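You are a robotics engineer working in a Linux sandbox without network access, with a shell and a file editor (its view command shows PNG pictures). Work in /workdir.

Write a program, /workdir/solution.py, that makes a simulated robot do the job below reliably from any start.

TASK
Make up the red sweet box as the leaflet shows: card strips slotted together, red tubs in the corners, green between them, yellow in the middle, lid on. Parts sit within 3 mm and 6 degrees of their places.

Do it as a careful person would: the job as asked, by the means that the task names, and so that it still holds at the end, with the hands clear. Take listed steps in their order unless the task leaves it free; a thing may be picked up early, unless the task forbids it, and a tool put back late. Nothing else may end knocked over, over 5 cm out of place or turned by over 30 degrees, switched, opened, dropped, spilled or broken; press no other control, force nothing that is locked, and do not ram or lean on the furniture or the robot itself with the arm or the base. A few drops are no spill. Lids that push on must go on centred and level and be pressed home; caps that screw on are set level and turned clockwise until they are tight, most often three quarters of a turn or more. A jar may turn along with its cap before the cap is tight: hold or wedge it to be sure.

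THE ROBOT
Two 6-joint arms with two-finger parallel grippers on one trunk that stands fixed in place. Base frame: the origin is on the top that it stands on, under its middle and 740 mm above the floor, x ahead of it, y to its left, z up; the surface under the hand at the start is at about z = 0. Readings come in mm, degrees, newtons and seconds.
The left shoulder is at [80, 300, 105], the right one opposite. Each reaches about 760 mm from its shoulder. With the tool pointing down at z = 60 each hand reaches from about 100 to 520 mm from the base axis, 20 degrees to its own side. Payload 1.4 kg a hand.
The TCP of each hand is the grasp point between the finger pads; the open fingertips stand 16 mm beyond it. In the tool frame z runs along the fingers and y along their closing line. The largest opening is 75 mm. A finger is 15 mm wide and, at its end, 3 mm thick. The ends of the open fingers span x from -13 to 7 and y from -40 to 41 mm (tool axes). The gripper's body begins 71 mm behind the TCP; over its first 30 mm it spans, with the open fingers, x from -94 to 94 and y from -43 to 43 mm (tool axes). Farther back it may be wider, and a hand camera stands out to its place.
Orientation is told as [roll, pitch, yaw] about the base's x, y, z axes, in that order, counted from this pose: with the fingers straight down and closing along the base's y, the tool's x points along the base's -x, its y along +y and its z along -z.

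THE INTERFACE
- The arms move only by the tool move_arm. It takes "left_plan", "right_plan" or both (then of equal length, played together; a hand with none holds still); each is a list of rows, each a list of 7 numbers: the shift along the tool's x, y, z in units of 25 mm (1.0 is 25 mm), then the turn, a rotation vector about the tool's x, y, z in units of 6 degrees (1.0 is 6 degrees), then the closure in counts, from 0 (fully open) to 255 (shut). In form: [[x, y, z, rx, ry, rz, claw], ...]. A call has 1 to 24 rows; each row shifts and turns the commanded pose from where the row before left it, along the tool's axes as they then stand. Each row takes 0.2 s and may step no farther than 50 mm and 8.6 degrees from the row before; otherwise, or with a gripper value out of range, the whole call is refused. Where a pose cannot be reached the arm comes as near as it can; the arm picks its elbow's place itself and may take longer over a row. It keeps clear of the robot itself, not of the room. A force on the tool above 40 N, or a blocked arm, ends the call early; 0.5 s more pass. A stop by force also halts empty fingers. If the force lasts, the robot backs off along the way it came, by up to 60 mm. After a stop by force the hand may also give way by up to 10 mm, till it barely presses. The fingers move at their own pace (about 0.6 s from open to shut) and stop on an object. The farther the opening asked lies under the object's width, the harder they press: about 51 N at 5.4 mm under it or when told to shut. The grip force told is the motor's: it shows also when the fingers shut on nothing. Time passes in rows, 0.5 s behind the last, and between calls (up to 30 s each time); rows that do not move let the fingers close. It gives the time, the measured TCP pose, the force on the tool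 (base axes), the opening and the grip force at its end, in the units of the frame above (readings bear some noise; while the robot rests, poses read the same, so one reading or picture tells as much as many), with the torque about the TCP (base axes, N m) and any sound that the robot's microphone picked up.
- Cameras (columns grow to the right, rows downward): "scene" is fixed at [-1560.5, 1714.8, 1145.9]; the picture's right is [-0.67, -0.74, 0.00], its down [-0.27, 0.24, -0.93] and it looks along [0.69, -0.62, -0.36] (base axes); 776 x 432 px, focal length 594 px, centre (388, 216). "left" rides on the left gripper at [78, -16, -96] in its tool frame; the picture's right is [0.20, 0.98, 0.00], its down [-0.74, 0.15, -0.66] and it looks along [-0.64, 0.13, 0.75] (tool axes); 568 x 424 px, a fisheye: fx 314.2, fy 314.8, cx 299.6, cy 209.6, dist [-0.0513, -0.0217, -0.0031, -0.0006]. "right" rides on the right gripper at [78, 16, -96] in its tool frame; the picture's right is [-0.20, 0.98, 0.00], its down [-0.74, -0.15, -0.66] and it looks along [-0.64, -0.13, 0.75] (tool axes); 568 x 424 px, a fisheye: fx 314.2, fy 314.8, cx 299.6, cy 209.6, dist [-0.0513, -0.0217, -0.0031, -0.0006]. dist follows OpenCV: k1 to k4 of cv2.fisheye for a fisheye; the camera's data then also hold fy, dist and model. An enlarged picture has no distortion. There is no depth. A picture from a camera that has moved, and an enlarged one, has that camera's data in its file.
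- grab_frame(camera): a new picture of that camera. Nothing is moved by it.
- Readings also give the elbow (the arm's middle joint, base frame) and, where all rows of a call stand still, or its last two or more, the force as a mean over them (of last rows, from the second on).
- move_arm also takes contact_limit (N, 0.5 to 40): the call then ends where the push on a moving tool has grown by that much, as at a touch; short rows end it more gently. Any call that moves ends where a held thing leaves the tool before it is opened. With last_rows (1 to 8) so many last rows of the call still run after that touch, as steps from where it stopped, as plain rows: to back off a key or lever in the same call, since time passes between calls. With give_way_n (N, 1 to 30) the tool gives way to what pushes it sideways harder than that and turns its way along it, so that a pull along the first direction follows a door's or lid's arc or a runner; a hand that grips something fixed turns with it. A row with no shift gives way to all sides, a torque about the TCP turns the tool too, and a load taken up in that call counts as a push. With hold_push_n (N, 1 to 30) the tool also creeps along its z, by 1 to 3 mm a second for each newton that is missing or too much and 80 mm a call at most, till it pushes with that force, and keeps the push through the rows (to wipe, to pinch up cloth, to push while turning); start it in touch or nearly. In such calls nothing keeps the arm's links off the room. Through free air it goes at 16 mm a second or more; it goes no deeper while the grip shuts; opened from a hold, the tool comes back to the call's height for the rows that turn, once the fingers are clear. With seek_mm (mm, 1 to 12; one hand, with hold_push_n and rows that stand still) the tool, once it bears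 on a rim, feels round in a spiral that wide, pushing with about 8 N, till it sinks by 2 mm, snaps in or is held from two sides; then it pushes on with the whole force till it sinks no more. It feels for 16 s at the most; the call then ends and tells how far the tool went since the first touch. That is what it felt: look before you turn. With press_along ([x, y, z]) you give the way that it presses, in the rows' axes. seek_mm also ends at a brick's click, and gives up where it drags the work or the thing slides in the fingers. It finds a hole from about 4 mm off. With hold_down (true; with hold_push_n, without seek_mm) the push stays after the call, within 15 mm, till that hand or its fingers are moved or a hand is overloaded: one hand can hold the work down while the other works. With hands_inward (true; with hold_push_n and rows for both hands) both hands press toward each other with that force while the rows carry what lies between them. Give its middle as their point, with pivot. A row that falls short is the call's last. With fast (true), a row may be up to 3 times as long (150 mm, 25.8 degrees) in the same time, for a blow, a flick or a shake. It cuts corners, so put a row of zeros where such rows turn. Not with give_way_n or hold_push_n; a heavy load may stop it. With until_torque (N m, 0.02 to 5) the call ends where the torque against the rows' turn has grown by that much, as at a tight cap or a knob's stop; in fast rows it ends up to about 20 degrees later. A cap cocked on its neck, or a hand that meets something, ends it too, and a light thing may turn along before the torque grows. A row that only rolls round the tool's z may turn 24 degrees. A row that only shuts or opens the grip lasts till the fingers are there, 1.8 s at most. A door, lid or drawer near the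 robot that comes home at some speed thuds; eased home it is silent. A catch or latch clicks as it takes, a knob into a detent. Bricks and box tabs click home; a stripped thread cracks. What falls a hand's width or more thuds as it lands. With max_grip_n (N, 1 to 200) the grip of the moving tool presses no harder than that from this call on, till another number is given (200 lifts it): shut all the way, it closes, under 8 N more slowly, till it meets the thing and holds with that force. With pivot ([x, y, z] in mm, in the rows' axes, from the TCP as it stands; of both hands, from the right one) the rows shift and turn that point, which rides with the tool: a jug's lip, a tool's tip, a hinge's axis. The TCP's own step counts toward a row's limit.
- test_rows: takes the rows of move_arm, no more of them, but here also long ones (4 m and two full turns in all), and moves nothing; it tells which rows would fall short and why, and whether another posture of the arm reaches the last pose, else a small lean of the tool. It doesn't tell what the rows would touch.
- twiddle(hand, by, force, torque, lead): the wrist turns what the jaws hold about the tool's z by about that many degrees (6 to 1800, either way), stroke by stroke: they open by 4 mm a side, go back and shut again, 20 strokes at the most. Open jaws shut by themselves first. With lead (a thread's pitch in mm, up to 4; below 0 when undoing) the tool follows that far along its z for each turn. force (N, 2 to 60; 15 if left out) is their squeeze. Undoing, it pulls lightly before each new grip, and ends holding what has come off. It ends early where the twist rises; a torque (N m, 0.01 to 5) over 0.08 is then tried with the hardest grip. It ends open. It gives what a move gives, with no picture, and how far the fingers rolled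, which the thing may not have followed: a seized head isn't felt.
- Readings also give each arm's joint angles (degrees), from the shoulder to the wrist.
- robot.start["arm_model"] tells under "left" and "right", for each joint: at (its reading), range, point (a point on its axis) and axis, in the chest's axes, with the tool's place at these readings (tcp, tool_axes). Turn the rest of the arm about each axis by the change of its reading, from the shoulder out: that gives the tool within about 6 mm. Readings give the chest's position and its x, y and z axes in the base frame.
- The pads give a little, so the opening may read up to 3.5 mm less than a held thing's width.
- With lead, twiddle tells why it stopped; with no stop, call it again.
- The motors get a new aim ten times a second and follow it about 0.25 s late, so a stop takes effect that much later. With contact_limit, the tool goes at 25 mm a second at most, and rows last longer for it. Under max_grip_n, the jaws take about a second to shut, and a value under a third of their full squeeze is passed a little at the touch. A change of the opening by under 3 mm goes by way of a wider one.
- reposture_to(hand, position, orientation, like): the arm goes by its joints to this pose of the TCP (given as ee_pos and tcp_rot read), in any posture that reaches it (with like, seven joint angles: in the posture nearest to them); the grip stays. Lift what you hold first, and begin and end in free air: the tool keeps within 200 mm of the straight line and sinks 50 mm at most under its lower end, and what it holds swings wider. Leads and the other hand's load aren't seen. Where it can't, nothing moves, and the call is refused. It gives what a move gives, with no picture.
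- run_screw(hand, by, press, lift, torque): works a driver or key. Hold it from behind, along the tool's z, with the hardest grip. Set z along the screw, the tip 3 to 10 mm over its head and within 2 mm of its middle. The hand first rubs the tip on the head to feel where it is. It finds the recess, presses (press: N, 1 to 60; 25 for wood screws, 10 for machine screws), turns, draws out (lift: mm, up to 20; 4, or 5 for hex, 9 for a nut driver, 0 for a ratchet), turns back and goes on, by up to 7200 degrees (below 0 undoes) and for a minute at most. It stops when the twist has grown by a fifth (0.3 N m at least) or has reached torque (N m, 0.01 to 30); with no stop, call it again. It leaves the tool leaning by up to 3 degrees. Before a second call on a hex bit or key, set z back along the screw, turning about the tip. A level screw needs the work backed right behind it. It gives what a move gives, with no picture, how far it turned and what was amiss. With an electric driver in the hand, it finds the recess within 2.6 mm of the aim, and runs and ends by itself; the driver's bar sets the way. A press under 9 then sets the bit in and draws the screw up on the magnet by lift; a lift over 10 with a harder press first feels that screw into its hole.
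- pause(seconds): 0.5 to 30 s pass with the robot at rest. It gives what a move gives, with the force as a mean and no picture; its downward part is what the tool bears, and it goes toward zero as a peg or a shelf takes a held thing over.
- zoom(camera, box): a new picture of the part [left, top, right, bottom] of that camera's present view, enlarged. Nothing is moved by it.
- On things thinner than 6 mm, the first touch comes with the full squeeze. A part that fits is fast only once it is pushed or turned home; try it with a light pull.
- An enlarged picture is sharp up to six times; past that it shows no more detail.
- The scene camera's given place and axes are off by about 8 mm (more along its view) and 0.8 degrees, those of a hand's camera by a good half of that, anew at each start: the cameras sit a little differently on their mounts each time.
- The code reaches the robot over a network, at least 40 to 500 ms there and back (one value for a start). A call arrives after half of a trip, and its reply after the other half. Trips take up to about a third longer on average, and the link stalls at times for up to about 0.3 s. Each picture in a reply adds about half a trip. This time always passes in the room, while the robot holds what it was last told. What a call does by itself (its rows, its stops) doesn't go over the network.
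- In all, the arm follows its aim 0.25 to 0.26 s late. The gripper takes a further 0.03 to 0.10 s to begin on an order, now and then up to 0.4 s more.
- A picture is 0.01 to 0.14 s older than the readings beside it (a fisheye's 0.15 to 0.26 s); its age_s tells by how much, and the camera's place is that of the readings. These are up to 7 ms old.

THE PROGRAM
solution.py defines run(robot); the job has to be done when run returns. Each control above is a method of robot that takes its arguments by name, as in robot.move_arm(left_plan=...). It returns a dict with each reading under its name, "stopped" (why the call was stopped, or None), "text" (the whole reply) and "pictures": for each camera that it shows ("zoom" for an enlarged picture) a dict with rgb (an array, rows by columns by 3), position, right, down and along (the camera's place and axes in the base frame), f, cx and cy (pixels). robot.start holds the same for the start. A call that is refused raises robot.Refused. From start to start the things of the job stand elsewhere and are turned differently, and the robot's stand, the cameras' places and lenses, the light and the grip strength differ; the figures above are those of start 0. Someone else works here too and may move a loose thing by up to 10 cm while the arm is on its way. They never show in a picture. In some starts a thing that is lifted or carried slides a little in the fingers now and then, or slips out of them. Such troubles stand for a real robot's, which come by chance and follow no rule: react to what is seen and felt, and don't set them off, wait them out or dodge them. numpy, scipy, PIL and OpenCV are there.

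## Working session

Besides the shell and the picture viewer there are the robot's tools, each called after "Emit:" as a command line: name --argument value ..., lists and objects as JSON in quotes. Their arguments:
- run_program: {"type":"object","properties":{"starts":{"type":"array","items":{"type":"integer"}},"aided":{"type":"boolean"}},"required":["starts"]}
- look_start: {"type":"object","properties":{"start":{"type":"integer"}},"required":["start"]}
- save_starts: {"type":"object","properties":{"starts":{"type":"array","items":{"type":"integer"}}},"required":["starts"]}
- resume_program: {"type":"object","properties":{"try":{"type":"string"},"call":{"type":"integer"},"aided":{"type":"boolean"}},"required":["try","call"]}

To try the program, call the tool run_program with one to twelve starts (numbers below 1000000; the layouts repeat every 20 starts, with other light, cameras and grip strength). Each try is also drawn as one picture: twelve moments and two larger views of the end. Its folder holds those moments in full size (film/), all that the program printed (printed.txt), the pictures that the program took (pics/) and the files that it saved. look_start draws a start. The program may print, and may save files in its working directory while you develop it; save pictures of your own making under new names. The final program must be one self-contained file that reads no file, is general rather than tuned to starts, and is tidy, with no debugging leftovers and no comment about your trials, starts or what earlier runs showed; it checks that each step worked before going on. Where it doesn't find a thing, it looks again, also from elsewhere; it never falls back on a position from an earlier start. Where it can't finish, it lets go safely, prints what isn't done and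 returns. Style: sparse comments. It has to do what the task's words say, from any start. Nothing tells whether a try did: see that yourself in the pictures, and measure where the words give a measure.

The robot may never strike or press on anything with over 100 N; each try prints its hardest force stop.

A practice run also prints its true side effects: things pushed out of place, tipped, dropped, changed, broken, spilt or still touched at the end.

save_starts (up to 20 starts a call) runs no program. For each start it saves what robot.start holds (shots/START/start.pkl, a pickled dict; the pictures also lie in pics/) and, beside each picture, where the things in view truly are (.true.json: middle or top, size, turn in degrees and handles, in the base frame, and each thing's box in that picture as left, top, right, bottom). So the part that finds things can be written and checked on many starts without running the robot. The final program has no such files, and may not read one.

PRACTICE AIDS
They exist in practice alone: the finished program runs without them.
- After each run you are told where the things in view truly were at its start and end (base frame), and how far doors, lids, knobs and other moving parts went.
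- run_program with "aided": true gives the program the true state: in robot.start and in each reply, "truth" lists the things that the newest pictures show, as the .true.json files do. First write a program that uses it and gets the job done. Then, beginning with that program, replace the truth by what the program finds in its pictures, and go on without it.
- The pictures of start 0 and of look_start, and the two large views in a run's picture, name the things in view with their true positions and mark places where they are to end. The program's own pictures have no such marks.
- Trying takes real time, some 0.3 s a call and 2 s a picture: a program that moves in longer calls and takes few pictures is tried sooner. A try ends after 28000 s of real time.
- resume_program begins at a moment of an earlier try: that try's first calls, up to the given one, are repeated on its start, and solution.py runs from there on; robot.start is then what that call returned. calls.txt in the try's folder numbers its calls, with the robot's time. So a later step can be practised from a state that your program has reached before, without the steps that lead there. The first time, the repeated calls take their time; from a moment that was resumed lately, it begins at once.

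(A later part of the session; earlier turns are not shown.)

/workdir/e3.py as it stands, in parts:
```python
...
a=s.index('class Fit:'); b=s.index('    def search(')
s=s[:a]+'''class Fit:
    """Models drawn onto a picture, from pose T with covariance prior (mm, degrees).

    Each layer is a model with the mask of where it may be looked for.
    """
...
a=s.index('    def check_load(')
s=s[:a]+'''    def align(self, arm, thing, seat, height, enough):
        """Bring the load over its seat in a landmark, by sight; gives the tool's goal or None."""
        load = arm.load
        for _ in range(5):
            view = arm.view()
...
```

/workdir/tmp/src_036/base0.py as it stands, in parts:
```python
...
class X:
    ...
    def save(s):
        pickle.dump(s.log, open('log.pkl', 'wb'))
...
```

```bash
cd /workdir && cat src/70_job.py
```

```text
# ---------------------------------------------------------------- seeing and handling

# Places to look from, about an arm's base: radius, azimuth and the hand's turn, inward.
LOOKOUTS = ((200, 10, 0), (260, 60, -25), (230, -45, 15), (370, 25, 0), (370, -25, 0),
            (380, 60, 0), (240, -30, 80), (240, 45, -80), (330, -65, 0))
LOOK_HEIGHT = 120.0
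HAND_OUTLINE = np.vstack([block([8], (-40, 40), [16]), block([100], (-35, 35), [-80]),
                          block((20, -94), (-94, 94), [-71])])
WIGGLE = ((0, 0), (3, 0), (-3, 0), (0, 3), (0, -3))
Way = namedtuple("Way", "score arm grasp index")


class Bench:
    """What the robot knows of the table, and the moves that all steps share."""

    def __init__(self, robot):
        self.robot, self.estimate = robot, Filter()
        self.arms = self.left, self.right = [Arm(robot, hand, self.estimate) for hand in ("left", "right")]
        self.box, self.rack = Box(self.estimate), Rack(self.estimate)
        self.tubs, self.lid, self.active = [], flat(*FIRST_LOOK["lid"]), self.left
        self.stands, self.misses, self.hint = [], [], np.array(FIRST_LOOK["tubs"])
        self.looks = {colour: Looks(tub_patches()) for colour in RINGS} | {"strip": Looks(strip_patches())}

    # ---- moving

    def other(self, arm):
        return self.left if arm is self.right else self.right

    def park(self, arm):
        if not (arm.parked or arm.load):
            arm.travel(tool((200, 470 * arm.side, 125), 50 * arm.side), 125, self.overhang)
            arm.parked = True

    def change_to(self, arm):
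        """An arm that has rested first takes its bearings on the box."""
        if arm.parked:
            self.find(arm, self.box)

    def nearest_first(self, spot):
        return sorted(self.arms, key=lambda arm: np.linalg.norm(arm.base[:2] - spot[:2]))

    def overhang(self, arm, T):
        """How far the hand or its load at T reaches behind the box, where the leaflet leans."""
        held = [apply(arm.load.T, hull) for hull in arm.load.hulls] if arm.load else []
        x, y, z = apply(T, np.vstack([HAND_OUTLINE, *held])).T
        box_x, box_y = self.box.spot()
        aside = np.maximum(np.abs(y - box_y + 75) - 305, 0)
        return max(np.max(x - max(box_x + 140, 400) - 0.45 * z - 1.5 * aside), 0)

    def safe_height(self, arm, T):
        if arm.load is None:
            return 105
        return arm.load.clearance + T[2, 3] - apply(T @ arm.load.T, arm.load.points)[:, 2].min()

    def go(self, arm, T):
        """Travel to T above everything on the table, with the other arm out of the way."""
        self.park(self.other(arm))
        self.active = arm
        arm.travel(T, self.safe_height(arm, T), self.overhang)

    def overlook(self, arm, spot, turn=0.0, lean=0.0):
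        """Go where the hand's camera has a good view of a spot on the table."""
        way = np.asarray(spot[:2]) - arm.base[:2]
        yaw = np.arctan2(way[1], way[0]) / DEG + turn
        way = way - 35 * flat(0, 0, yaw)[:2, 0]
        way = unit(way) * np.clip(np.linalg.norm(way), 175, 410)
        if arm.load:
            lean = tool_angles(inv(arm.load.T))[1]
        T = tool((*(arm.base[:2] + way), LOOK_HEIGHT), yaw, lean)
        T[2, 3] = max(self.safe_height(arm, T), LOOK_HEIGHT)
        self.go(arm, shift(x=-self.overhang(arm, T)) @ T)

    def lookouts(self, arm, spot, spot_first=False):
        """Visit the arm's lookouts, the nearest to a spot first."""
        stops = [(arm.base[:2] + (radius + 35) * flat(0, 0, -arm.side * azimuth)[:2, 0], -arm.side * turn)
                 for radius, azimuth, turn in LOOKOUTS]
        stops.sort(key=lambda stop: np.linalg.norm(stop[0] - spot[:2]))
        for place, turn in [(spot, 0)] * spot_first + stops:
            self.overlook(arm, place, turn)
            yield

    # ---- looking

    def sight(self, arm, thing, view=None):
        """Find a landmark in a picture and learn from it; false if it does not show."""
        view = view or arm.view()
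        estimate, world = self.estimate, arm.world()
        held = [apply(arm.mount @ arm.load.T, hull) for hull in arm.load.hulls] if arm.load else []
        clear = view.hand & view.clear_of(held)
        keep = min(arm.fading(arm.q), 0.95)
        estimate.loosen(arm.slack, SLACK * np.sqrt(1 - keep ** 2), keep)
        arm.q_seen = arm.q

        def predict(x):
            return arm.mount @ inv(arm.pose_at(arm.q, x)) @ flat(*x[thing.part])

        def match(T, prior, reach):
            return Fit(view, thing.layers(view, T, clear), T, prior, reach)

        fit = None
        if thing.known:
            T, doubt = estimate.expect(predict)
            reach = np.clip(3 * np.sqrt(np.trace(doubt[:3, :3])), 6, 14)
            fit = match(T, 4 * doubt + spread(3, 3, 1.5, 0.5, 0.5, 1.5), reach)
        if not (fit and (fit.good(0.65, 45) or fit.good(0.5, 100))):
            if thing is not self.box and self.box.known:
                clear = clear & view.clear_of([apply(world @ self.box.place(), self.box.bulk)])
            yaws = estimate.x[thing.part][2] + np.arange(-thing.symmetry / 2, thing.symmetry / 2, 5)
            guesses = [guess for guide in thing.guides for guess in level_guesses(view, clear, world, *guide, yaws)]
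            fits = [match(world @ flat(*guess), spread(12, 12, 15, 3, 3, 5), 14) for guess in guesses]
            fits = [match(fit.T, spread(5, 5, 5, 2, 2, 2), 5) for fit in fits if fit.good(0.5, 30)]
            fit = max(fits, key=Fit.merit, default=None)
            if not (fit and fit.good(0.7, thing.marks)):
                return False
        self.learn(arm, thing, predict, fit)
        return True

    def learn(self, arm, thing, predict, fit):
        """Put a sighting down to the arm's errors if they can explain it, else to a move of the thing."""
        estimate, before = self.estimate, self.box.place()
        for limit in (30, 20) if thing.known else ():
            if estimate.correct(predict, fit, thing.roughness, limit):
                drift = self.box.place() @ inv(before)
                for tub in self.tubs:
                    tub.top = apply(drift, tub.top)
                return
            estimate.loosen(arm.slack, 3 * SLACK)
            thing.disturb(3, 1)
        place = inv(arm.world()) @ fit.T
        estimate.x[thing.part] = *place[:2, 3], heading(place)
        thing.disturb(100, 30)
        thing.known = True
        estimate.correct(predict, fit, thing.roughness)

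    def find(self, arm, thing):
        """Look for a landmark where it was last, then from everywhere else."""
        if not any(self.sight(arm, thing) for _ in self.lookouts(arm, thing.spot(), True)):
            raise Trouble(f"the {thing.name} is not to be seen")

    def notice_lid(self, arm, view):
        """The lid's pose if it is in the picture; it may lie on the table or on the box."""
        world, layers = arm.world(), [(LID, view.hand)]
        fit = Fit(view, layers, world @ self.lid, spread(6, 6, 6, 2, 2, 3), 14)
        if not fit.good(0.75, 60):
            yaws = heading(self.lid) + np.arange(-45, 45, 5)
            fits = [Fit(view, layers, world @ flat(*guess, z), spread(12, 12, 15, 5, 5, 5), 16) for z in (0, 25, 50)
                    for guess in level_guesses(view, view.hand, world, "red", LID_H + z, lid_pattern, yaws)]
            fit = max(fits, key=Fit.merit, default=None)
            if not (fit and fit.good(0.75, 70)):
                return None
        self.lid = inv(world) @ fit.T
        return self.lid

    def notice_tubs(self, arm, view):
        """Bring the list of loose tubs up to date; gives those in the picture."""
        world, placed = arm.world(), self.placed_tubs()
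        found = sorted(find_tubs(view, world), key=lambda find: np.linalg.norm(find[1].T[:3, 3]))
        seen, clear = [], view.hand
        for colour, fit in found:
            tub = Tub(colour, (inv(world) @ fit.T)[:3, 3])
            if all(tub.apart(top) > 45 for top in placed):
                seen.append(tub)
                self.looks[colour].learn(view, fit.T @ shift(z=-TUB_H / 2), clear)
            clear = clear & view.clear_of([tub_hull(fit.T)])
        self.tubs = [old for old in self.tubs if all(old.apart(tub.top) > 45 for tub in seen)] + seen
        return seen

    def forget_tub(self, tub):
        self.tubs = [other for other in self.tubs if other.apart(tub.top) > 25]

    def placed_tubs(self):
        return [apply(self.box.place(), tub.top) for tub in self.box.tubs.values()]

    def tub_tops(self):
        return self.placed_tubs() + [tub.top for tub in self.tubs]

    # ---- planning

    def comfort(self, arm, T, lift):
        lean = abs(tool_angles(T)[1] - 3)
        return self.reach(arm, T, lift, 38) - lean / 25 - max(lean - 18, 0) / 2

    def reach(self, arm, T, lift, bend=0):
        """How well an arm works from T up to lift above it; minus infinity if not at all.

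        Fine moves want the elbow bent by at least bend.
        """
        q, raised = arm.joints(T, 1), arm.joints(shift(z=lift) @ T, 1)
        room = min(arm.chain.room(q), arm.chain.room(raised))
        body = apply(T, [(85, -16 * arm.side, -90), (-15, 70, -80), (-15, -70, -80), (-90, 0, -80)])
        posts = np.array([self.left.base, self.right.base, (0, 0, 0)])
        space = np.linalg.norm(body[:, None, :2] - posts[:, :2], axis=2).min()
        if room < 1.5 or space < 55 or np.linalg.norm(T[:2, 3] - arm.base[:2]) < 95:
            return -np.inf
        return min(room, 7) + min(space, 100) / 8 - abs(q[5]) / 60 - max(bend - raised[2], 0)

    def crowding(self, T, opening):
        """A penalty for open fingers at T coming near the tubs around them."""
        tops = [top for top in self.tub_tops() if 25 < np.linalg.norm(top[:2] - T[:2, 3]) < 120]
        low, high = np.array(FINGER[:2])
        cuts = [low + s * (high - low) for s in np.linspace(0, 1, 10)]
        corners = apply(T, [(x, side * (opening / 2 + y), z) for z, near, far, inner, outer in cuts
                            for x, y in ((near, outer), (far, inner + 1.5)) for side in (-1, 1)])
        space = min((np.linalg.norm(corner[:2] - top[:2]) - TUB_R for top in tops for corner in corners
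                     if corner[2] < top[2] + 2), default=99)
        return np.inf if space < 0.5 else max(8 - space, 0)

    def options(self, load, places, opening=None):
        """For each arm and grasp, the best of these equal poses of the load, as (score, index)."""
        result = {}
        for k, grasp in enumerate(load.grasps):
            poses = [place @ grasp for place in places]
            penalties = [self.crowding(T, opening) if opening else 0 for T in poses]
            for arm in self.arms:
                result[arm, k] = max((self.comfort(arm, T, min(load.lift, 50)) - penalty, index)
                                     for index, (T, penalty) in enumerate(zip(poses, penalties)))
        return result

    def best_way(self, source, target):
        """The best way to carry between two sets of options."""
        return max((Way(score + target[arm, k][0] - arm.parked, arm, k, index)
                    for (arm, k), (score, index) in source.items()), key=lambda way: way.score)

    # ---- taking and putting

    def take(self, arm, load, grasp, place, locate):
        """Grip the load at place; locate(view) gives its pose afresh, or None."""
        def look():
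            now = locate(arm.view())
            if now is None or np.abs(gap(place, now)).max() > 25:
                raise Trouble(f"the {load.name} is not where it was")
            return now @ grasp

        self.go(arm, backed(place @ grasp, load.depth + 28))
        arm.grip(load.opening)
        goal = look()
        arm.settle(backed(goal, load.depth + 7), within=1.5)
        try:
            arm.line(goal, 5)
            for _ in range(3):
                goal = look()
                if arm.off(goal, FINGERTIPS) < 1.5:
                    break
                if arm.off(goal, FINGERTIPS) > 6:
                    raise Trouble(f"the {load.name} is not between the fingers")
                arm.settle(goal)
            if load.sink:
                arm.line(backed(goal, -load.sink), 3, free=False)
                arm.relax()
            before = arm.where()
            arm.grip(0, load.force)
            if not load.widths[0] <= arm.opening <= load.widths[1]:
                arm.grip(load.opening)
                raise Trouble(f"the fingers missed the {load.name}")
        except Trouble:
            arm.line(backed(arm.where(), load.depth + 28))
            raise
        load.T = inv(before) @ goal @ inv(grasp)
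        load.T[1, 3] -= apply(load.T, grasp[:3, 3])[1]
        arm.load, load.origin = load, goal @ inv(grasp)
        load.gripped(arm)

    def align(self, arm, thing, seat, height, enough):
        """Bring the load over its seat in a landmark, by sight; gives the tool's goal or None."""
        load = arm.load
        for _ in range(5):
            view = arm.view()
            load.refit(arm, view)
            if not self.sight(arm, thing, view):
                return None
            goal, points = thing.place() @ seat @ inv(load.T), apply(load.T, load.points)
            goal[2, 3] += max(load.tips_above + 16 - goal[2, 3], 0)
            off, aside = arm.off(shift(z=height) @ goal, points), (goal - arm.where())[:2, 3]
            if np.linalg.norm(aside) > (25 if height >= 40 else 7):
                return None
            if np.linalg.norm(aside) > 5:
                arm.line(shift(*aside) @ arm.where())
            if arm.settle(shift(z=height) @ goal, points, 0.8) and off < enough:
                return goal
        return None

    def lower(self, arm, goal, stages):
        """Go down by stages, with a wiggle where the load catches; false if it stays caught."""
        for height in stages:
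            for x, y in WIGGLE:
                arm.line(shift(z=height) @ goal @ shift(x, y), 3, free=height > 5 and not (x or y))
                if arm.where()[2, 3] - goal[2, 3] < max(height, 0) + 3.5:
                    break
            else:
                return False
        return True

    def seat(self, arm, thing, seat):
        """From above, bring the load into its seat; false if it does not get there."""
        for height, enough, stages in arm.load.legs:
            goal = self.align(arm, thing, seat, height, enough)
            if goal is None or not self.lower(arm, goal, stages):
                return False
        for depth in arm.load.presses:
            arm.line(shift(z=-depth) @ goal, 3, free=False)
        if arm.load.presses:
            arm.relax()
        return True

    def put(self, arm, thing, seats):
        """Set the load into one of these equal seats of a landmark and let go; gives that seat."""
        load, tried = arm.load, np.zeros(len(seats))
        for _ in range(5):
            poses = [thing.place() @ seat @ inv(load.T) for seat in seats]
            scores = np.array([self.comfort(arm, T, min(load.lift - 8, 44)) for T in poses])
            if isinstance(load, TubLoad):
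                scores -= [min(self.crowding(T, 62), 20) for T in poses]
            best = np.argmax(scores - 3 * tried)
            if scores[best] == -np.inf:
                break
            tried[best] += 1
            self.go(arm, shift(z=load.lift) @ poses[best])
            if self.seat(arm, thing, seats[best]):
                self.release(arm)
                thing.disturb(1, 0.5)
                return seats[best]
            arm.rise(max(poses[best][2, 3] + load.lift - arm.where()[2, 3], 1), 5)
            thing.disturb(3, 1)
            self.find(arm, thing)
        raise Trouble(f"the {load.name} does not go into its place")

    def release(self, arm):
        load, arm.load = arm.load, None
        arm.grip(load.release)
        arm.line(backed(arm.where(), load.depth + 16), 6)

    def set_down(self, arm, goal):
        load = arm.load
        self.go(arm, shift(z=load.lift) @ goal)
        arm.settle(shift(z=16) @ goal, apply(load.T, load.points), 0.6)
        self.lower(arm, goal, range(12, -5, -4))
        arm.relax()
        self.release(arm)

    def free_hands(self):
        """Put loads back where they were taken, or else on whatever lies below."""
        for arm in self.arms:
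            with suppress(Trouble):
                if arm.load and arm.load.origin is not None:
                    self.set_down(arm, arm.load.origin @ inv(arm.load.T))
            with suppress(Trouble):
                while arm.load:
                    height = arm.where()[2, 3]
                    arm.rise(-8, 3)
                    if arm.where()[2, 3] > height - 3:
                        self.release(arm)
            if arm.opening < 15 and not arm.load:
                arm.grip(75)
```

```bash
cd /workdir && cat src/80_steps.py
```

```text
# ---------------------------------------------------------------- the steps

CELLS = {(i, j): ("yellow", "green", "red")[abs(i) + abs(j)] for i in (-1, 0, 1) for j in (-1, 0, 1)}
STRIPS = [(slots_up, offset) for slots_up in (True, False) for offset in (PITCH / 2, -PITCH / 2)]
TUB_YAWS = [flat(0, 0, 45 * k + turn) for k in (1, 3, 5, 7) for turn in (0, -12, 12, 45)]


class Job(Rescue):
    closed = False

    def find_fingers(self, arm):
        arm.grip(75)
        for _ in chain([None], self.lookouts(arm, arm.where()[:3, 3])):
            fit = fit_fingers(arm.view(), arm.opening, arm.mount)
            if fit.good(0.75, 100):
                arm.mount = fit.T
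                return
        raise Trouble(f"the {arm.hand} camera does not show the fingers")

    def calibrate(self, arm):
        """Views of the box from several sides tell the filter how the arm is bent."""
        self.find(arm, self.box)
        for turn, lean in ((-55, 10), (55, -5), (0, 20)):
            self.overlook(arm, self.box.spot(), turn, lean)
            self.sight(arm, self.box)

    # ---- strips

    def read_rack(self):
        """Which strips stand slots up: their top edge is broken at the slots."""
        arm, rack = self.right, self.rack
        self.find(arm, rack)
        for turn in (50, -50, 0, 80):
            self.overlook(arm, rack.spot(), turn)
            view = arm.view()
            rack.known = False
            if self.sight(arm, rack, view):
                dips = {seat: slot_dip(view, arm.world() @ rack.place() @ shift(y=seat, z=RACK_TOP))
                        for seat in RACK_SEATS}
                least, second, third, _ = sorted(dips.values())
                if least >= 0 and second < 0.2 and third > 0.33:
                    rack.strips = {seat: dip > 0.3 for seat, dip in dips.items()}
                    rack.rebuild()
                    for seat in RACK_SEATS:
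                        middle = arm.world() @ rack.place() @ shift(y=seat, z=RACK_TOP - STRIP_H / 2)
                        self.looks["strip"].learn(view, middle, view.hand & (view.channel("yellow") > 0.3))
                    return
        raise Trouble("the strips in the rack cannot be told apart")

    def take_strip(self, slots_up, seats):
        rack, box, load = self.rack, self.box, StripLoad(slots_up)
        seat = max((seat for seat, kind in rack.strips.items() if kind == slots_up), key=abs)
        sources = [shift(y=seat, z=RACK_TOP) @ turn for turn in END_FOR_END]
        way = self.best_way(self.options(load, [rack.place() @ T for T in sources]),
                            self.options(load, [box.place() @ T for T in seats]))
        if way.score == -np.inf:
            raise Trouble("no arm reaches both rack and box")
        arm, source = way.arm, sources[way.index]
        self.take(arm, load, load.grasps[way.grasp], rack.place() @ source,
                  lambda view: rack.place() @ source if self.sight(arm, rack, view) else None)
        del rack.strips[seat]
        rack.rebuild()
        rack.disturb(1, 0.5)
        arm.rise(load.lift, 5)
        return arm

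    def insert_strip(self, slots_up, offset):
        box = self.box
        seats = [flat(0, 0, 0 if slots_up else 90) @ shift(y=offset, z=RIM) @ turn for turn in END_FOR_END]
        stray = len(box.strips) + len(self.rack.strips) < len(STRIPS)
        arm = self.retake_strip(slots_up, seats) if stray else self.take_strip(slots_up, seats)
        seat = self.put(arm, box, seats)
        box.strips.append((slots_up, seat))
        box.rebuild()
        miss = self.strip_miss(arm, slots_up, seat)
        if miss is None or abs(miss[2]) + 92 * DEG * abs(miss[4]) > 2.5:
            box.strips.pop()
            box.rebuild()
            raise Trouble("a strip is not home")

    def strip_miss(self, arm, slots_up, seat):
        """How far a strip's top edge is from home, seen from the side; None if it does not show."""
        model = Solid(strip_pieces(slots_up), spacing=2.0)
        top = model.points[:, 2] > -1
        model.points, model.tangents = model.points[top], model.tangents[top]
        way = self.box.spot() - arm.base[:2]
        across = wrap(heading(self.box.place() @ seat) + 90 - np.arctan2(way[1], way[0]) / DEG, 180)
        for view in self.views_of_box(arm, np.clip([across, across - 30, across + 30], -75, 75)):
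            T = arm.world() @ self.box.place() @ seat
            fit = Fit(view, [(model, view.hand)], T, spread(0.5, 0.1, 5, 0.1, 3, 0.05), 8)
            if fit.good(0.4, 40):
                return gap(T, fit.T)
        return None

    # ---- tubs

    def empty_cells(self):
        return [cell for cell in CELLS if cell not in self.box.tubs]

    def gather(self, cells):
        """Look around for a loose tub for each of these cells; gives the colours that are lacking."""
        def lacking():
            return list(Counter(CELLS[cell] for cell in cells) - Counter(tub.colour for tub in self.tubs))

        for arm in self.nearest_first(self.hint):
            if lacking():
                self.change_to(arm)
                for _ in self.lookouts(arm, self.hint, True):
                    self.notice_tubs(arm, arm.view())
                    if not lacking():
                        break
        return lacking()

    def choose_tub(self, cells):
        """The next move as (tub, cell, way); the cell that the fewest tubs can reach comes first."""
        tops = {cell: self.box.place() @ cell_top(cell) for cell in self.empty_cells()}
        sources = {tub: self.options(TubLoad, [shift(*tub.top) @ turn for turn in TUB_YAWS], TubLoad.opening)
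                   for tub in self.tubs if tub.colour in {CELLS[cell] for cell in cells}}
        targets = {cell: self.options(TubLoad, [T @ turn for turn in TUB_YAWS], 62) for cell, T in tops.items()}

        def free(cell, tub):
            return all(other is tub or other.apart(tops[cell][:3, 3]) > 52 for other in self.tubs)

        def moves(cell, via):
            """Ways to bring a tub of the cell's colour to via, best first."""
            found = [(tub, via, self.best_way(source, targets[via])) for tub, source in sources.items()
                     if tub.colour == CELLS[cell] and free(via, tub if via == cell else None)]
            return sorted((move for move in found if move[2].score > -np.inf), key=lambda move: -move[2].score)

        direct = {cell: moves(cell, cell) for cell in cells}
        for cell in sorted(cells, key=lambda cell: [len(direct[cell])] + [move[2].score for move in direct[cell]]):
            # Where no arm reaches both well, the tub is passed on through another cell.
            rated = [(move[2].score, move) for move in direct[cell]]
            for via in set(tops) - {cell} if free(cell, None) else ():
                onward = self.best_way(targets[via], targets[cell]).score
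                rated += [(min(move[2].score, onward) + max(move[2].score, onward) / 10 - 15, move)
                          for move in moves(cell, via) if onward > -np.inf]
            if rated:
                return max(rated, key=lambda option: option[0])[1]
        return None

    def move_tub(self, cells):
        lacking = self.gather(cells)
        if lacking and self.right_tub(lacking[0]):
            return
        move = self.choose_tub(cells)
        if not move:
            # The list of tubs may be out of date, or others must go first.
            self.tubs = [tub for tub in self.tubs if not tub.colour]
            self.gather(self.empty_cells())
            move = self.choose_tub(cells) or self.choose_tub(self.empty_cells())
        if not move:
            raise Trouble("no arm can bring a tub to an empty cell")
        tub = move[0]
        if sum(tub.apart(top) < 20 for top in self.misses) < 2:
            self.insert_tub(*move)
        else:
            self.forget_tub(tub)
            self.hint, self.misses = tub.top, []
            self.right_tub(tub.colour)

    def insert_tub(self, tub, cell, way):
        arm, box, load, turn = way.arm, self.box, TubLoad(tub.colour), TUB_YAWS[way.index]
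        grasp = load.grasps[way.grasp]
        self.change_to(arm)

        def locate(view):
            self.forget_tub(tub)
            near = [now for now in self.notice_tubs(arm, view) if now.apart(tub.top) < 25]
            if near:
                if near[0].colour != tub.colour:
                    return None
                tub.top = near[0].top
            else:
                # Glare can hide the colour, but hardly the ring; the tub may also lean a little.
                fits = (ring_fit(view, tub.colour, arm.world() @ shift(*tub.top), spread(5, 5, 3, lean, lean, 0.1), 10)
                        for lean in (1, 6))
                fit = next((fit for fit in fits if fit and fit.good(0.6, 32)), None)
                if not fit or tilt(inv(arm.world()) @ fit.T) > 12:
                    return None
                tub.top = (inv(arm.world()) @ fit.T)[:3, 3]
            place = shift(*tub.top) @ turn
            return place if self.crowding(place @ grasp, load.opening) < np.inf else None

        self.misses.append(tub.top)
        self.take(arm, load, grasp, shift(*tub.top) @ turn, locate)
        self.misses = []
        self.forget_tub(tub)
        arm.rise(load.lift, 5)
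        self.put(arm, box, [cell_top(cell) @ turn for turn in TUB_YAWS])
        box.tubs[cell] = Tub(tub.colour, cell_top(cell)[:3, 3])
        box.rebuild()
        self.check_tubs(arm, [cell], (None, 0, 60, -60), 1.6)

    def views_of_box(self, arm, turns):
        """Pictures that show the box; a turn of None is the present place."""
        for turn in turns:
            if turn is not None:
                self.overlook(arm, self.box.spot(), turn)
            view = arm.view()
            if self.sight(arm, self.box, view):
                yield view
            elif turn is not None:
                self.find(arm, self.box)

    def check_tubs(self, arm, cells, turns, within):
        """Measure the tubs in these cells; one that sits wrong counts as loose again."""
        box, unseen = self.box, set(cells)
        for view in self.views_of_box(arm, turns):
            for cell in list(unseen):
                tub, T = box.tubs[cell], arm.world() @ box.place() @ cell_top(cell)
                fit = ring_fit(view, tub.colour, T, spread(4, 4, 2, 2, 2, 0.1), 10)
                if fit and fit.count > 36:
                    unseen.remove(cell)
                    miss = gap(T, fit.T)
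                    tub.top, tub.measured = cell_top(cell)[:3, 3] + miss[:3], True
                    if tub.colour != CELLS[cell] or np.hypot(*miss[:2]) > within or abs(miss[2]) > 3:
                        del box.tubs[cell]
                        self.tubs.append(Tub(tub.colour, apply(box.place(), tub.top)))
            if not unseen:
                break
        for cell in unseen:
            del box.tubs[cell]
        box.rebuild()

    def fill(self, colours):
        for _ in range(20):
            cells = [cell for cell in self.empty_cells() if CELLS[cell] in colours]
            if not cells:
                return
            self.persist(self.move_tub, cells)
        raise Trouble("the tubs do not stay in their cells")

    # ---- lid

    def find_lid(self):
        spot = self.lid[:2, 3]
        for arm in (self.right, self.left):
            self.change_to(arm)
            for _ in self.lookouts(arm, spot, spot_first=arm is self.right):
                if self.notice_lid(arm, arm.view()) is not None:
                    return
        raise Trouble("the lid is not to be seen")

    def close_box(self):
        box, load = self.box, LidLoad()
        self.find_lid()
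        turns = [flat(0, 0, 90 * k) for k in range(4)]
        seats = [shift(z=SHOULDER) @ turn for turn in turns]
        way = self.best_way(self.options(load, [self.lid @ T for T in turns]),
                            self.options(load, [box.place() @ T for T in seats]))
        if way.score == -np.inf:
            raise Trouble("no arm reaches both lid and box")
        arm, turn = way.arm, turns[way.index]
        self.take(arm, load, load.grasps[way.grasp], self.lid @ turn,
                  lambda view: None if self.notice_lid(arm, view) is None else self.lid @ turn)
        box.cover, self.lid = None, box.place() @ seats[0]
        arm.rise(load.lift, 5)
        self.put(arm, box, seats)
        box.cover = seats[0]
        for view in self.views_of_box(arm, (None, 0, 60, -60)):
            if self.notice_lid(arm, view) is not None:
                miss = gap(box.place() @ seats[0], self.lid)
                if np.linalg.norm(miss[:3]) < 2.5 and np.linalg.norm(miss[3:]) < 1.5:
                    return
        raise Trouble("the lid is not home")

    # ---- the whole

    def persist(self, step, *arguments):
        """Try a step several times; a part that is lost is sought where the hand was."""
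        for attempts_left in range(7, -1, -1):
            try:
                return step(*arguments)
            except Trouble:
                if not attempts_left:
                    raise
                self.free_hands()
                self.hint = self.active.where()[:3, 3]

    def prepare(self):
        for arm in self.arms:
            self.persist(self.find_fingers, arm)
        self.persist(self.calibrate, self.left)
        self.persist(self.gather, CELLS)
        self.stands = [tub.top for tub in self.tubs]
        self.persist(self.calibrate, self.right)
        self.persist(self.read_rack)
        self.persist(self.find_lid)

    def review_tubs(self):
        self.right.grip(75)
        self.check_tubs(self.right, self.box.tubs, (0, 70, -70, 35, -35), 2.1)

    def work(self):
        self.prepare()
        for slots_up, offset in STRIPS:
            self.persist(self.insert_strip, slots_up, offset)
        for _ in range(4):
            self.fill(("green", "yellow"))
            self.fill(("green", "yellow", "red"))
            self.persist(self.review_tubs)
            if not self.empty_cells():
                break
        else:
            raise Trouble("the tubs do not stay in their cells")
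        self.persist(self.close_box)
        self.closed = True

    def leave(self):
        with suppress(Trouble):
            self.free_hands()
        for arm in (self.active, self.other(self.active)):
            self.persist(self.park, arm)

    def undone(self):
        counts = {"strips": len(STRIPS) - len(self.box.strips), "tubs": len(self.empty_cells()), "lid": 1 - self.closed}
        return ", ".join(f"{count} {name}" for name, count in counts.items() if count)


def run(robot):
    job = Job(robot)
    try:
        job.work()
        print("The box is made up.")
    except Trouble as trouble:
        print(f"Not done: {job.undone()} not in place, because {trouble}.")
    finally:
        with suppress(Trouble):
            job.leave()
```

```bash
cd /workdir && cat src/50_arm.py && cat src/10_head.py | head -60
```

```text
class Filter:
    """Kalman filter for the arms' errors and the places of box, rack and lid."""

    def __init__(self):
        self.x, self.P = np.zeros(0), np.zeros((0, 0))

    def add(self, sigmas):
        part = np.arange(len(sigmas)) + len(self.x)
        self.x, self.P = np.r_[self.x, np.zeros(len(part))], block_diag(self.P, spread(*sigmas))
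        return part

    def loosen(self, part, sigmas, keep=1.0):
        """Let a part drift by sigmas, remembering the share keep of it."""
        self.x[part] *= keep
        self.P[part] *= keep
        self.P[:, part] *= keep
        self.P[part, part] += np.square(sigmas)

    @staticmethod
    def linear(predict, x):
        T = predict(x)
        return T, np.stack([gap(T, predict(x + step)) / 0.01 for step in 0.01 * np.eye(len(x))], 1)

    def expect(self, predict):
        T, H = self.linear(predict, self.x)
        return T, H @ self.P @ H.T

    def correct(self, predict, fit, roughness, limit=np.inf):
        """Take in a fit, unless its surprise is over the limit."""
        noise = np.linalg.inv(fit.info + 1e-3 * np.eye(6)) + spread(0.2, 0.2, 0.25, 0.08, 0.08, 0.06) * roughness ** 2
        x = self.x
        for _ in range(2):
            T, H = self.linear(predict, x)
            miss = gap(T, fit.T) + H @ (x - self.x)
            weight = np.linalg.inv(H @ self.P @ H.T + noise)
            gain = self.P @ H.T @ weight
            x = self.x + gain @ miss
        if miss @ weight @ miss > limit:
            return False
        P = self.P - gain @ H @ self.P
        self.x, self.P = x, (P + P.T) / 2
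        return True


# ---------------------------------------------------------------- arms

# Degrees by which friction makes each joint trail its aim.
TRAIL = np.array([0.27, 0.62, 0.42, 0.42, 0.55, 0.38])
# Part of the tool's error that holds only near the present posture.
SLACK = np.array([0.7, 0.7, 0.5, 0.17, 0.17, 0.2])
FINGERTIPS = block([0], (-25, 25), [16])


class Arm:
    """An arm that moves to true poses, as far as the filter knows its errors."""

    def __init__(self, robot, hand, estimate):
        self.robot, self.hand, self.estimate = robot, hand, estimate
        self.side = 1 if hand == "left" else -1
        self.chain = Chain(robot.start, hand)
        self.base = self.chain.points[0]
        self.offsets, self.slopes = estimate.add([2.5] * 6), estimate.add([0.015] * 6)
        self.footing, self.tip = estimate.add([3, 1, 1]), estimate.add([2, 2, 2, 0.4, 0.4, 0.4])
        self.slack = estimate.add(SLACK)
        self.note(robot.start)
        self.aim, self.q_seen, self.claw, self.gains = self.read, self.q, 0.0, None
        self.mount = inv(camera_pose(robot.start["pictures"][hand])) @ self.read
        self.load, self.parked = None, False

    def note(self, reply):
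        roll, pitch, yaw = reply[self.hand + "_tcp_rot"]
        self.read = tool(reply[self.hand + "_ee_pos"], yaw, -pitch, roll)
        self.q = self.chain.inverse(self.read)
        self.opening = reply[self.hand + "_opening"]

    def fading(self, q):
        return np.exp(-np.linalg.norm(q - self.q_seen) / 40)

    def pose_at(self, q, x):
        bent = q - self.chain.at
        bent[3] = bent[1:4].sum()
        rise, about_x, about_y = x[self.footing]
        footing = shift(*self.base) @ nudge([0, 0, rise, about_x, about_y, 0]) @ shift(*-self.base)
        return (footing @ self.chain.forward(q + x[self.offsets] + x[self.slopes] * bent)
                @ nudge(x[self.tip] + self.fading(q) * x[self.slack]))

    def where(self):
        return self.pose_at(self.q, self.estimate.x)

    def world(self):
        """The base frame as the camera sees it."""
        return self.mount @ inv(self.where())

    def joints(self, T, rounds=3):
        q = self.chain.inverse(T)
        for _ in range(rounds):
            q = np.clip(q, self.chain.range[:, 0] - 10, self.chain.range[:, 1] + 10)
            q = self.chain.inverse(T @ inv(self.pose_at(q, self.estimate.x)) @ self.chain.forward(q))
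        return q

    def eased(self, T):
        """Joints for T, with the fingers tipped outward as far as the limits need."""
        across = unit(np.cross(T[:3, 3] - self.base, [0, 0, 1]))
        for lean in np.r_[0:8, 8:60:2]:
            q = self.joints(pose(rot(across * lean * DEG) @ T[:3, :3], T[:3, 3]))
            q[5] = np.clip(q[5], *self.chain.range[5] + (1.5, -1.5))
            if self.chain.room(q) > 1:
                return q
        raise Trouble(f"the {self.hand} arm does not reach {T[:3, 3].round()}")

    def send(self, rows, **options):
        try:
            reply = self.robot.move_arm(**{self.hand + "_plan": [[*map(float, row), self.claw] for row in rows]},
                                        **options)
        except self.robot.Refused as refusal:
            raise Trouble(f"the {self.hand} arm refused a move: {refusal}") from refusal
        self.note(reply)
        done = not reply["stopped"] and not any("reach" in key for key in reply)
        if not done:
            self.aim = self.read
        if self.load and (self.opening < self.load.widths[0] or "left the tool" in str(reply["stopped"])):
            load, self.load = self.load, None
            raise Trouble(f"the {load.name} has slipped from the fingers")
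        return done

    def play(self, path, free=True):
        """Follow joint angles, one row each, with the aim led ahead of the friction."""
        path, rows, self.parked = [self.q, *path], [], False
        for k in range(1, len(path)):
            way = path[k] - path[max(k - 4, 0)]
            lead = TRAIL * np.sign(way) * np.clip(np.abs(way) / 0.05 - 1, 0, 1)
            step = gap(self.aim, self.chain.forward(path[k] + lead))
            n = int(max(np.linalg.norm(step[:3]) / 45, np.linalg.norm(step[3:]) / 8)) + 1
            for part in range(n):
                row = gap(self.aim, self.chain.forward(path[k] + lead)) / (n - part)
                self.aim = self.aim @ nudge(row)
                rows.append(row / [25, 25, 25, 6, 6, 6])
        rows.append(np.zeros(6))
        if not all(self.send(rows[k:k + 24]) for k in range(0, len(rows), 24)):
            return False
        if free:
            miss = np.clip(path[-1] - self.q, -0.6, 0.6)
            self.aim = self.chain.forward(self.chain.inverse(self.aim) - 0.35 * miss)
        return True

    def straight(self, A, B, step):
        turn = gap(A, B)[3:]
        n = int(max(np.linalg.norm(B[:3, 3] - A[:3, 3]) / step, np.linalg.norm(turn) / 5)) + 1
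        return [self.eased(pose(A[:3, :3] @ rot(turn * DEG * s), A[:3, 3] + s * (B[:3, 3] - A[:3, 3])))
                for s in np.arange(1, n + 1) / n]

    def line(self, T, step=8.0, free=True):
        return self.play(self.straight(self.where(), T, step), free)

    def relax(self):
        self.play([self.q], free=False)

    def rise(self, height, step=8.0):
        return self.line(shift(z=height) @ self.where(), step)

    def travel(self, T, height, overhang):
        """Up to the height, across by the joints but drawn back by any overhang, and down to T."""
        def leg(A, B, step):
            return self.straight(A, B, step) if np.linalg.norm(B - A) > 2 else []

        start = self.where()
        up, over = (shift(z=max(height - P[2, 3], 0)) @ P for P in (start, T))
        back, before = (shift(x=-overhang(self, P)) @ P for P in (up, over))
        path = leg(start, up, 12) + leg(up, back, 15)
        first, last = self.eased(back), self.eased(before)
        n = int(max(np.linalg.norm(before[:3, 3] - back[:3, 3]) / 28, np.abs(last - first).max() / 5)) + 2
        for s in np.arange(1, n + 1) / n:
            s -= 0.5 * np.sin(2 * np.pi * s) / (2 * np.pi)
            P = self.pose_at(first + s * (last - first), self.estimate.x)
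            P[2, 3] = up[2, 3] + s * (over[2, 3] - up[2, 3])
            path.append(self.eased(shift(x=-overhang(self, P)) @ P))
        path += leg(before, over, 15) + leg(over, T, 10)
        if not self.play(path):
            raise Trouble(f"the {self.hand} arm was stopped on its way")
        self.note(self.robot.pause(seconds=0.5))

    def off(self, T, points):
        """How far these points of the tool are from their places at T; height counts half."""
        return np.linalg.norm((apply(self.where(), points) - apply(T, points)) * [1, 1, 0.5], axis=1).max()

    def settle(self, T, points=FINGERTIPS, within=1.0, tries=6):
        for _ in range(tries):
            if self.off(T, points) < within:
                return True
            self.line(T)
        return self.off(T, points) < 2 * within

    def grip(self, opening, force=200):
        self.claw = float(np.clip(255 * (1 - opening / 75), 0, 255))
        self.send(np.zeros((3, 6)), max_grip_n=force)

    def view(self, box=None):
        """A new picture, with the mask of what the hand and its load leave in sight."""
        if box is None:
            picture = self.robot.grab_frame(camera=self.hand)["pictures"][self.hand]
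        else:
            picture = self.robot.zoom(camera=self.hand, box=list(box))["pictures"]["zoom"]
        view = View(picture, self.gains if box is not None else None)
        self.gains = view.gains
        view.hand = view.clear_of([apply(self.mount, hull) for hull in gripper_hulls(self.opening)])
        return view


def camera_pose(picture):
    u, _, v = np.linalg.svd(np.array([picture["right"], picture["down"], picture["along"]]).T)
    return pose(u @ v, picture["position"])
"""Make up the sweet box: strips, tubs and lid, guided by the hand cameras."""
from collections import Counter, namedtuple
from contextlib import suppress
from itertools import chain

import cv2
import numpy as np
from scipy.linalg import block_diag
from scipy.ndimage import gaussian_filter, map_coordinates
from scipy.spatial import ConvexHull, distance
from scipy.spatial.transform import Rotation

# Part sizes in mm.
FLOOR, RIM, SHOULDER, PITCH = 6.0, 40.0, 22.0, 63.0
STRIP_H, RACK_TOP, RACK_SEATS = 34.0, 42.0, (45.0, 15.0, -15.0, -45.0)
TUB_H, TUB_R, TUB_RING, CAP_H, TRAY_H = 54.0, 27.0, 21.13, 14.1, 13.0
LID_H, LID_LINE, KNOB_TOP = 44.0, 83.6, 72.0
# Finger cross-sections in the tool frame: z, near x, far x, inner y, outer y.
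FINGER = ((16, 7.5, -4.8, 0, 2.8), (-11, 7.6, -27.6, 0.72, 7.6), (-54, 8, -66, 3.5, 25.4))
# Where the search for each thing begins; nothing is handled before it has been seen.
FIRST_LOOK = {"tubs": (250, 250), "box": (300, -50), "rack": (300, -270), "lid": (330, -500)}
DOWN = np.diag([-1.0, 1.0, -1.0])
DEG = np.pi / 180


class Trouble(Exception):
    """A step cannot be done."""


# ---------------------------------------------------------------- geometry

def rot(vector):
    return cv2.Rodrigues(np.asarray(vector, float))[0]


def rotvec(R):
    return Rotation.from_matrix(R).as_rotvec()


def pose(R=None, p=(0, 0, 0)):
    T = np.eye(4)
    T[:3, 3] = p
    if R is not None:
        T[:3, :3] = R
    return T


def shift(x=0.0, y=0.0, z=0.0):
    return pose(p=(x, y, z))


def flat(x, y, yaw=0.0, z=0.0):
    return pose(rot([0, 0, yaw * DEG]), (x, y, z))


def inv(T):
    return pose(T[:3, :3].T, -T[:3, :3].T @ T[:3, 3])


def apply(T, points):
```

```bash
cd /workdir; ls; ls runs | tail -30
```

```text
build.sh
dev.py
e1.py
e2.py
e3.py
e4.py
e5.py
e6.py
edit.py
fitgeo.py
geo.py
kin.py
lastp.py
m2.py
meas.py
mode.json
pics
pv.py
runs
sheet.py
shots
sm.sh
solution.py
src
st.py
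start0
t1.py
t10.py
t11.py
t12.py
t12b.py
t13.py
t14.py
t15.py
t15b.py
t16.py
t16b.py
t17.py
t18.py
t19.py
t2.py
t20.py
t21.py
t22.py
t23.py
t24.py
t25.py
t26.py
t27.py
t28.py
t29.py
t3.py
t30.py
t31.py
t32.py
t33.py
t34.py
t4.py
t40.py
t41.py
t42.py
t43.py
t44.py
t45.py
t46.py
t47.py
t48.py
t49.py
t5.py
t50.py
t51.py
t52.py
t53.py
t54.py
t55.py
t6.py
t60.py
t61.py
t62.py
t63.py
t64.py
t65.py
t7.py
t8.py
t9.py
tmp
x_drop.py
x_dropstrip.py
x_leans.py
x_strips.py
034_start51
034_start53
034_start54
034_start55
034_start56
034_start57
034_start58
034_start59
035_start63
035_start67
035_start68
035_start69
035_start70
035_start73
035_start75
035_start83
035_start88
035_start90
036_start60
036_start61
036_start62
036_start64
036_start65
036_start66
036_start71
036_start72
036_start74
036_start76
036_start77
036_start78
```

```bash
cd /workdir && ls pics | head -30; ls start0/pics; ls tmp | head -80; grep -l -i leaflet *.py; cat start0/pics/000_scene.json | head -c 1500
```

```text
000_left.json
000_left.png
000_right.json
000_right.png
000_scene.json
000_scene.png
a.jpg
a.png
armdata.pkl
b.png
boxfit.pkl
cal.pkl
collect_old.py
e.py
exp1.py
exp2.py
l.png
o1
o2
obs.pkl
r.png
r31.txt
scenes.png
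settle.npy
src_016
src_020
src_027
src_031
src_036
t47.pkl
t54.pkl
solution.py
{"position": [-1560.5, 1714.8, 1145.9], "right": [-0.6686, -0.7436, 0.0], "down": [-0.2707, 0.2434, -0.9314], "along": [0.6926, -0.6228, -0.364], "f": 593.5, "cx": 388.0, "cy": 216.0, "age_s": 0.137}
```

View /workdir/start0/pics/000_scene.png

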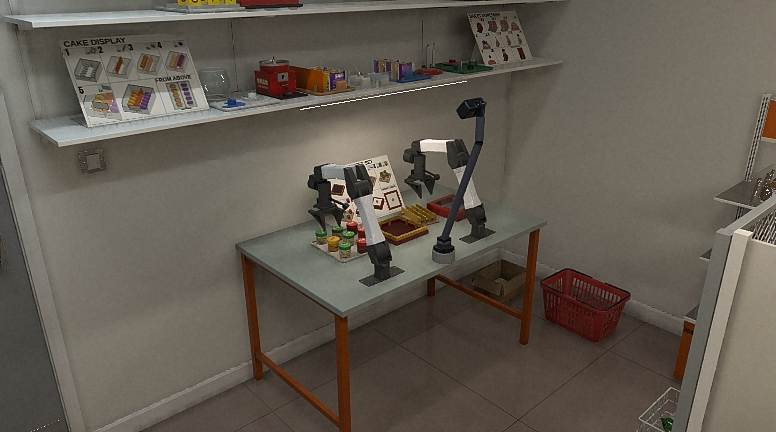

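```bash
cd /workdir && ls runs | head -20; ls runs/001*/ runs/001*/pics runs/002*/pics | head -80
```

```text
001_start0
003_start6
004_start6
005_start19
005_start4
006_start4
006_start6
007_start4
008_start4
009_start6
010_start6
011_start6
012_start0
012_start1
012_start2
014_start19
014_start3
015_start7
016_start10
016_start7
runs/001_start0/:
pics

runs/001_start0/pics:
000_left.json
000_left.png
000_right.json
000_right.png
000_scene.json
000_scene.pngls: cannot access 'runs/002*/pics': No such file or directory
```

```bash
cd /workdir && ls runs/003_start6 runs/003_start6/pics runs/004_start6 runs/004_start6/pics | head -80; cat tmp/exp1.py | head -40
```

```text
runs/003_start6:
calls.txt
film
film.png
pics
printed.txt
solution.py

runs/003_start6/pics:
000_left.json
000_left.png
000_right.json
000_right.png
000_scene.json
000_scene.png
001_zoom.json
001_zoom.png
002_zoom.json
002_zoom.png
003_zoom.json
003_zoom.png
004_zoom.json
004_zoom.png
010_zoom.json
010_zoom.png
011_zoom.json
011_zoom.png

runs/004_start6:
calls.txt
film
film.png
log.pkl
pics
printed.txt
solution.py

runs/004_start6/pics:
000_left.json
000_left.png
000_right.json
000_right.png
000_scene.json
000_scene.png
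002_right.json
002_right.png
003_zoom.json
003_zoom.png
004_zoom.json
004_zoom.png
005_zoom.json
005_zoom.png
008_right.json
008_right.png
009_zoom.json
009_zoom.png
010_zoom.json
010_zoom.png
012_right.json
012_right.png
013_zoom.json
013_zoom.png
014_zoom.json
014_zoom.png
017_right.json
017_right.png
018_zoom.json
018_zoom.png
019_zoom.json
019_zoom.png
021_right.json
021_right.png
022_zoom.json
022_zoom.png
023_zoom.json
023_zoom.png
024_zoom.json
024_zoom.png
027_right.json
027_right.png
import pickle
def rpose(r,h):
    a=r[h+'_tcp_rot']; return tool(r[h+'_ee_pos'],a[2],-a[1],a[0])
def run(robot):
    log=[]; H=('left','right'); ch={h:Chain(robot.start,h) for h in H}
    cmd={h:rpose(robot.start,h) for h in H}
    def send(goal,tag,n=None,still=1):
        q0={h:ch[h].inverse(cmd[h]) for h in H}
        n=n or int(max(max(np.linalg.norm(gap(cmd[h],ch[h].forward(goal[h]))[:3])/25,np.abs(goal[h]-q0[h]).max()/5) for h in H))+1
        plans={}
        for h in H:
            rows=[]
            for k in range(1,n+1):
                T=ch[h].forward(q0[h]+(goal[h]-q0[h])*k/n); g=gap(cmd[h],T); cmd[h]=cmd[h]@nudge(g)
                rows.append([*map(float,g[:3]/25),*map(float,g[3:]/6),0])
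            plans[h+'_plan']=rows+[[0]*7]*still
        r=robot.move_arm(**plans)
        log.append(dict(tag=tag,t=r['t'],short=[k for k in r if 'reach' in k],stop=r['stopped'],**{h:(goal[h].copy(),ch[h].inverse(rpose(r,h)),r[h+'_wrist_force']) for h in H}))
    for p,yaw,lean in (((330,0,115),0,10),((240,150,115),40,5),((460,80,115),10,25)):
        q={h:ch[h].inverse(tool((p[0],s*(300+p[1]),p[2]),s*yaw,lean)) for h,s in zip(H,(1,-1))}
        send(q,'go'); send(q,'wait'); send(q,'wait')
        for d in [.3]*6+[-.3]*12+[.3]*6+[1.5,-1.5,-1.5,1.5,.1,.1,.1]:
            q={h:q[h]+d*np.array([1,-1,-1,1,1,1]) for h in H}; send(q,'step',1)
    pickle.dump(log,open('log.pkl','wb'))
```

```bash
cd /workdir && python3 -c "
from PIL import Image
import glob
fs=sorted(glob.glob('runs/003_start6/pics/*zoom.png'))
ims=[Image.open(f).convert('RGB') for f in fs]
print([i.size for i in ims])
W=400
sh=Image.new('RGB',(W*3,W*2))
for k,i in enumerate(ims):
    i=i.copy(); i.thumbnail((W,W)); sh.paste(i,(k%3*W,k//3*W))
sh.save('tmp/a.jpg',quality=88)
"
```

```text
[(776, 432), (776, 432), (776, 432), (568, 568), (568, 568), (568, 568)]
```

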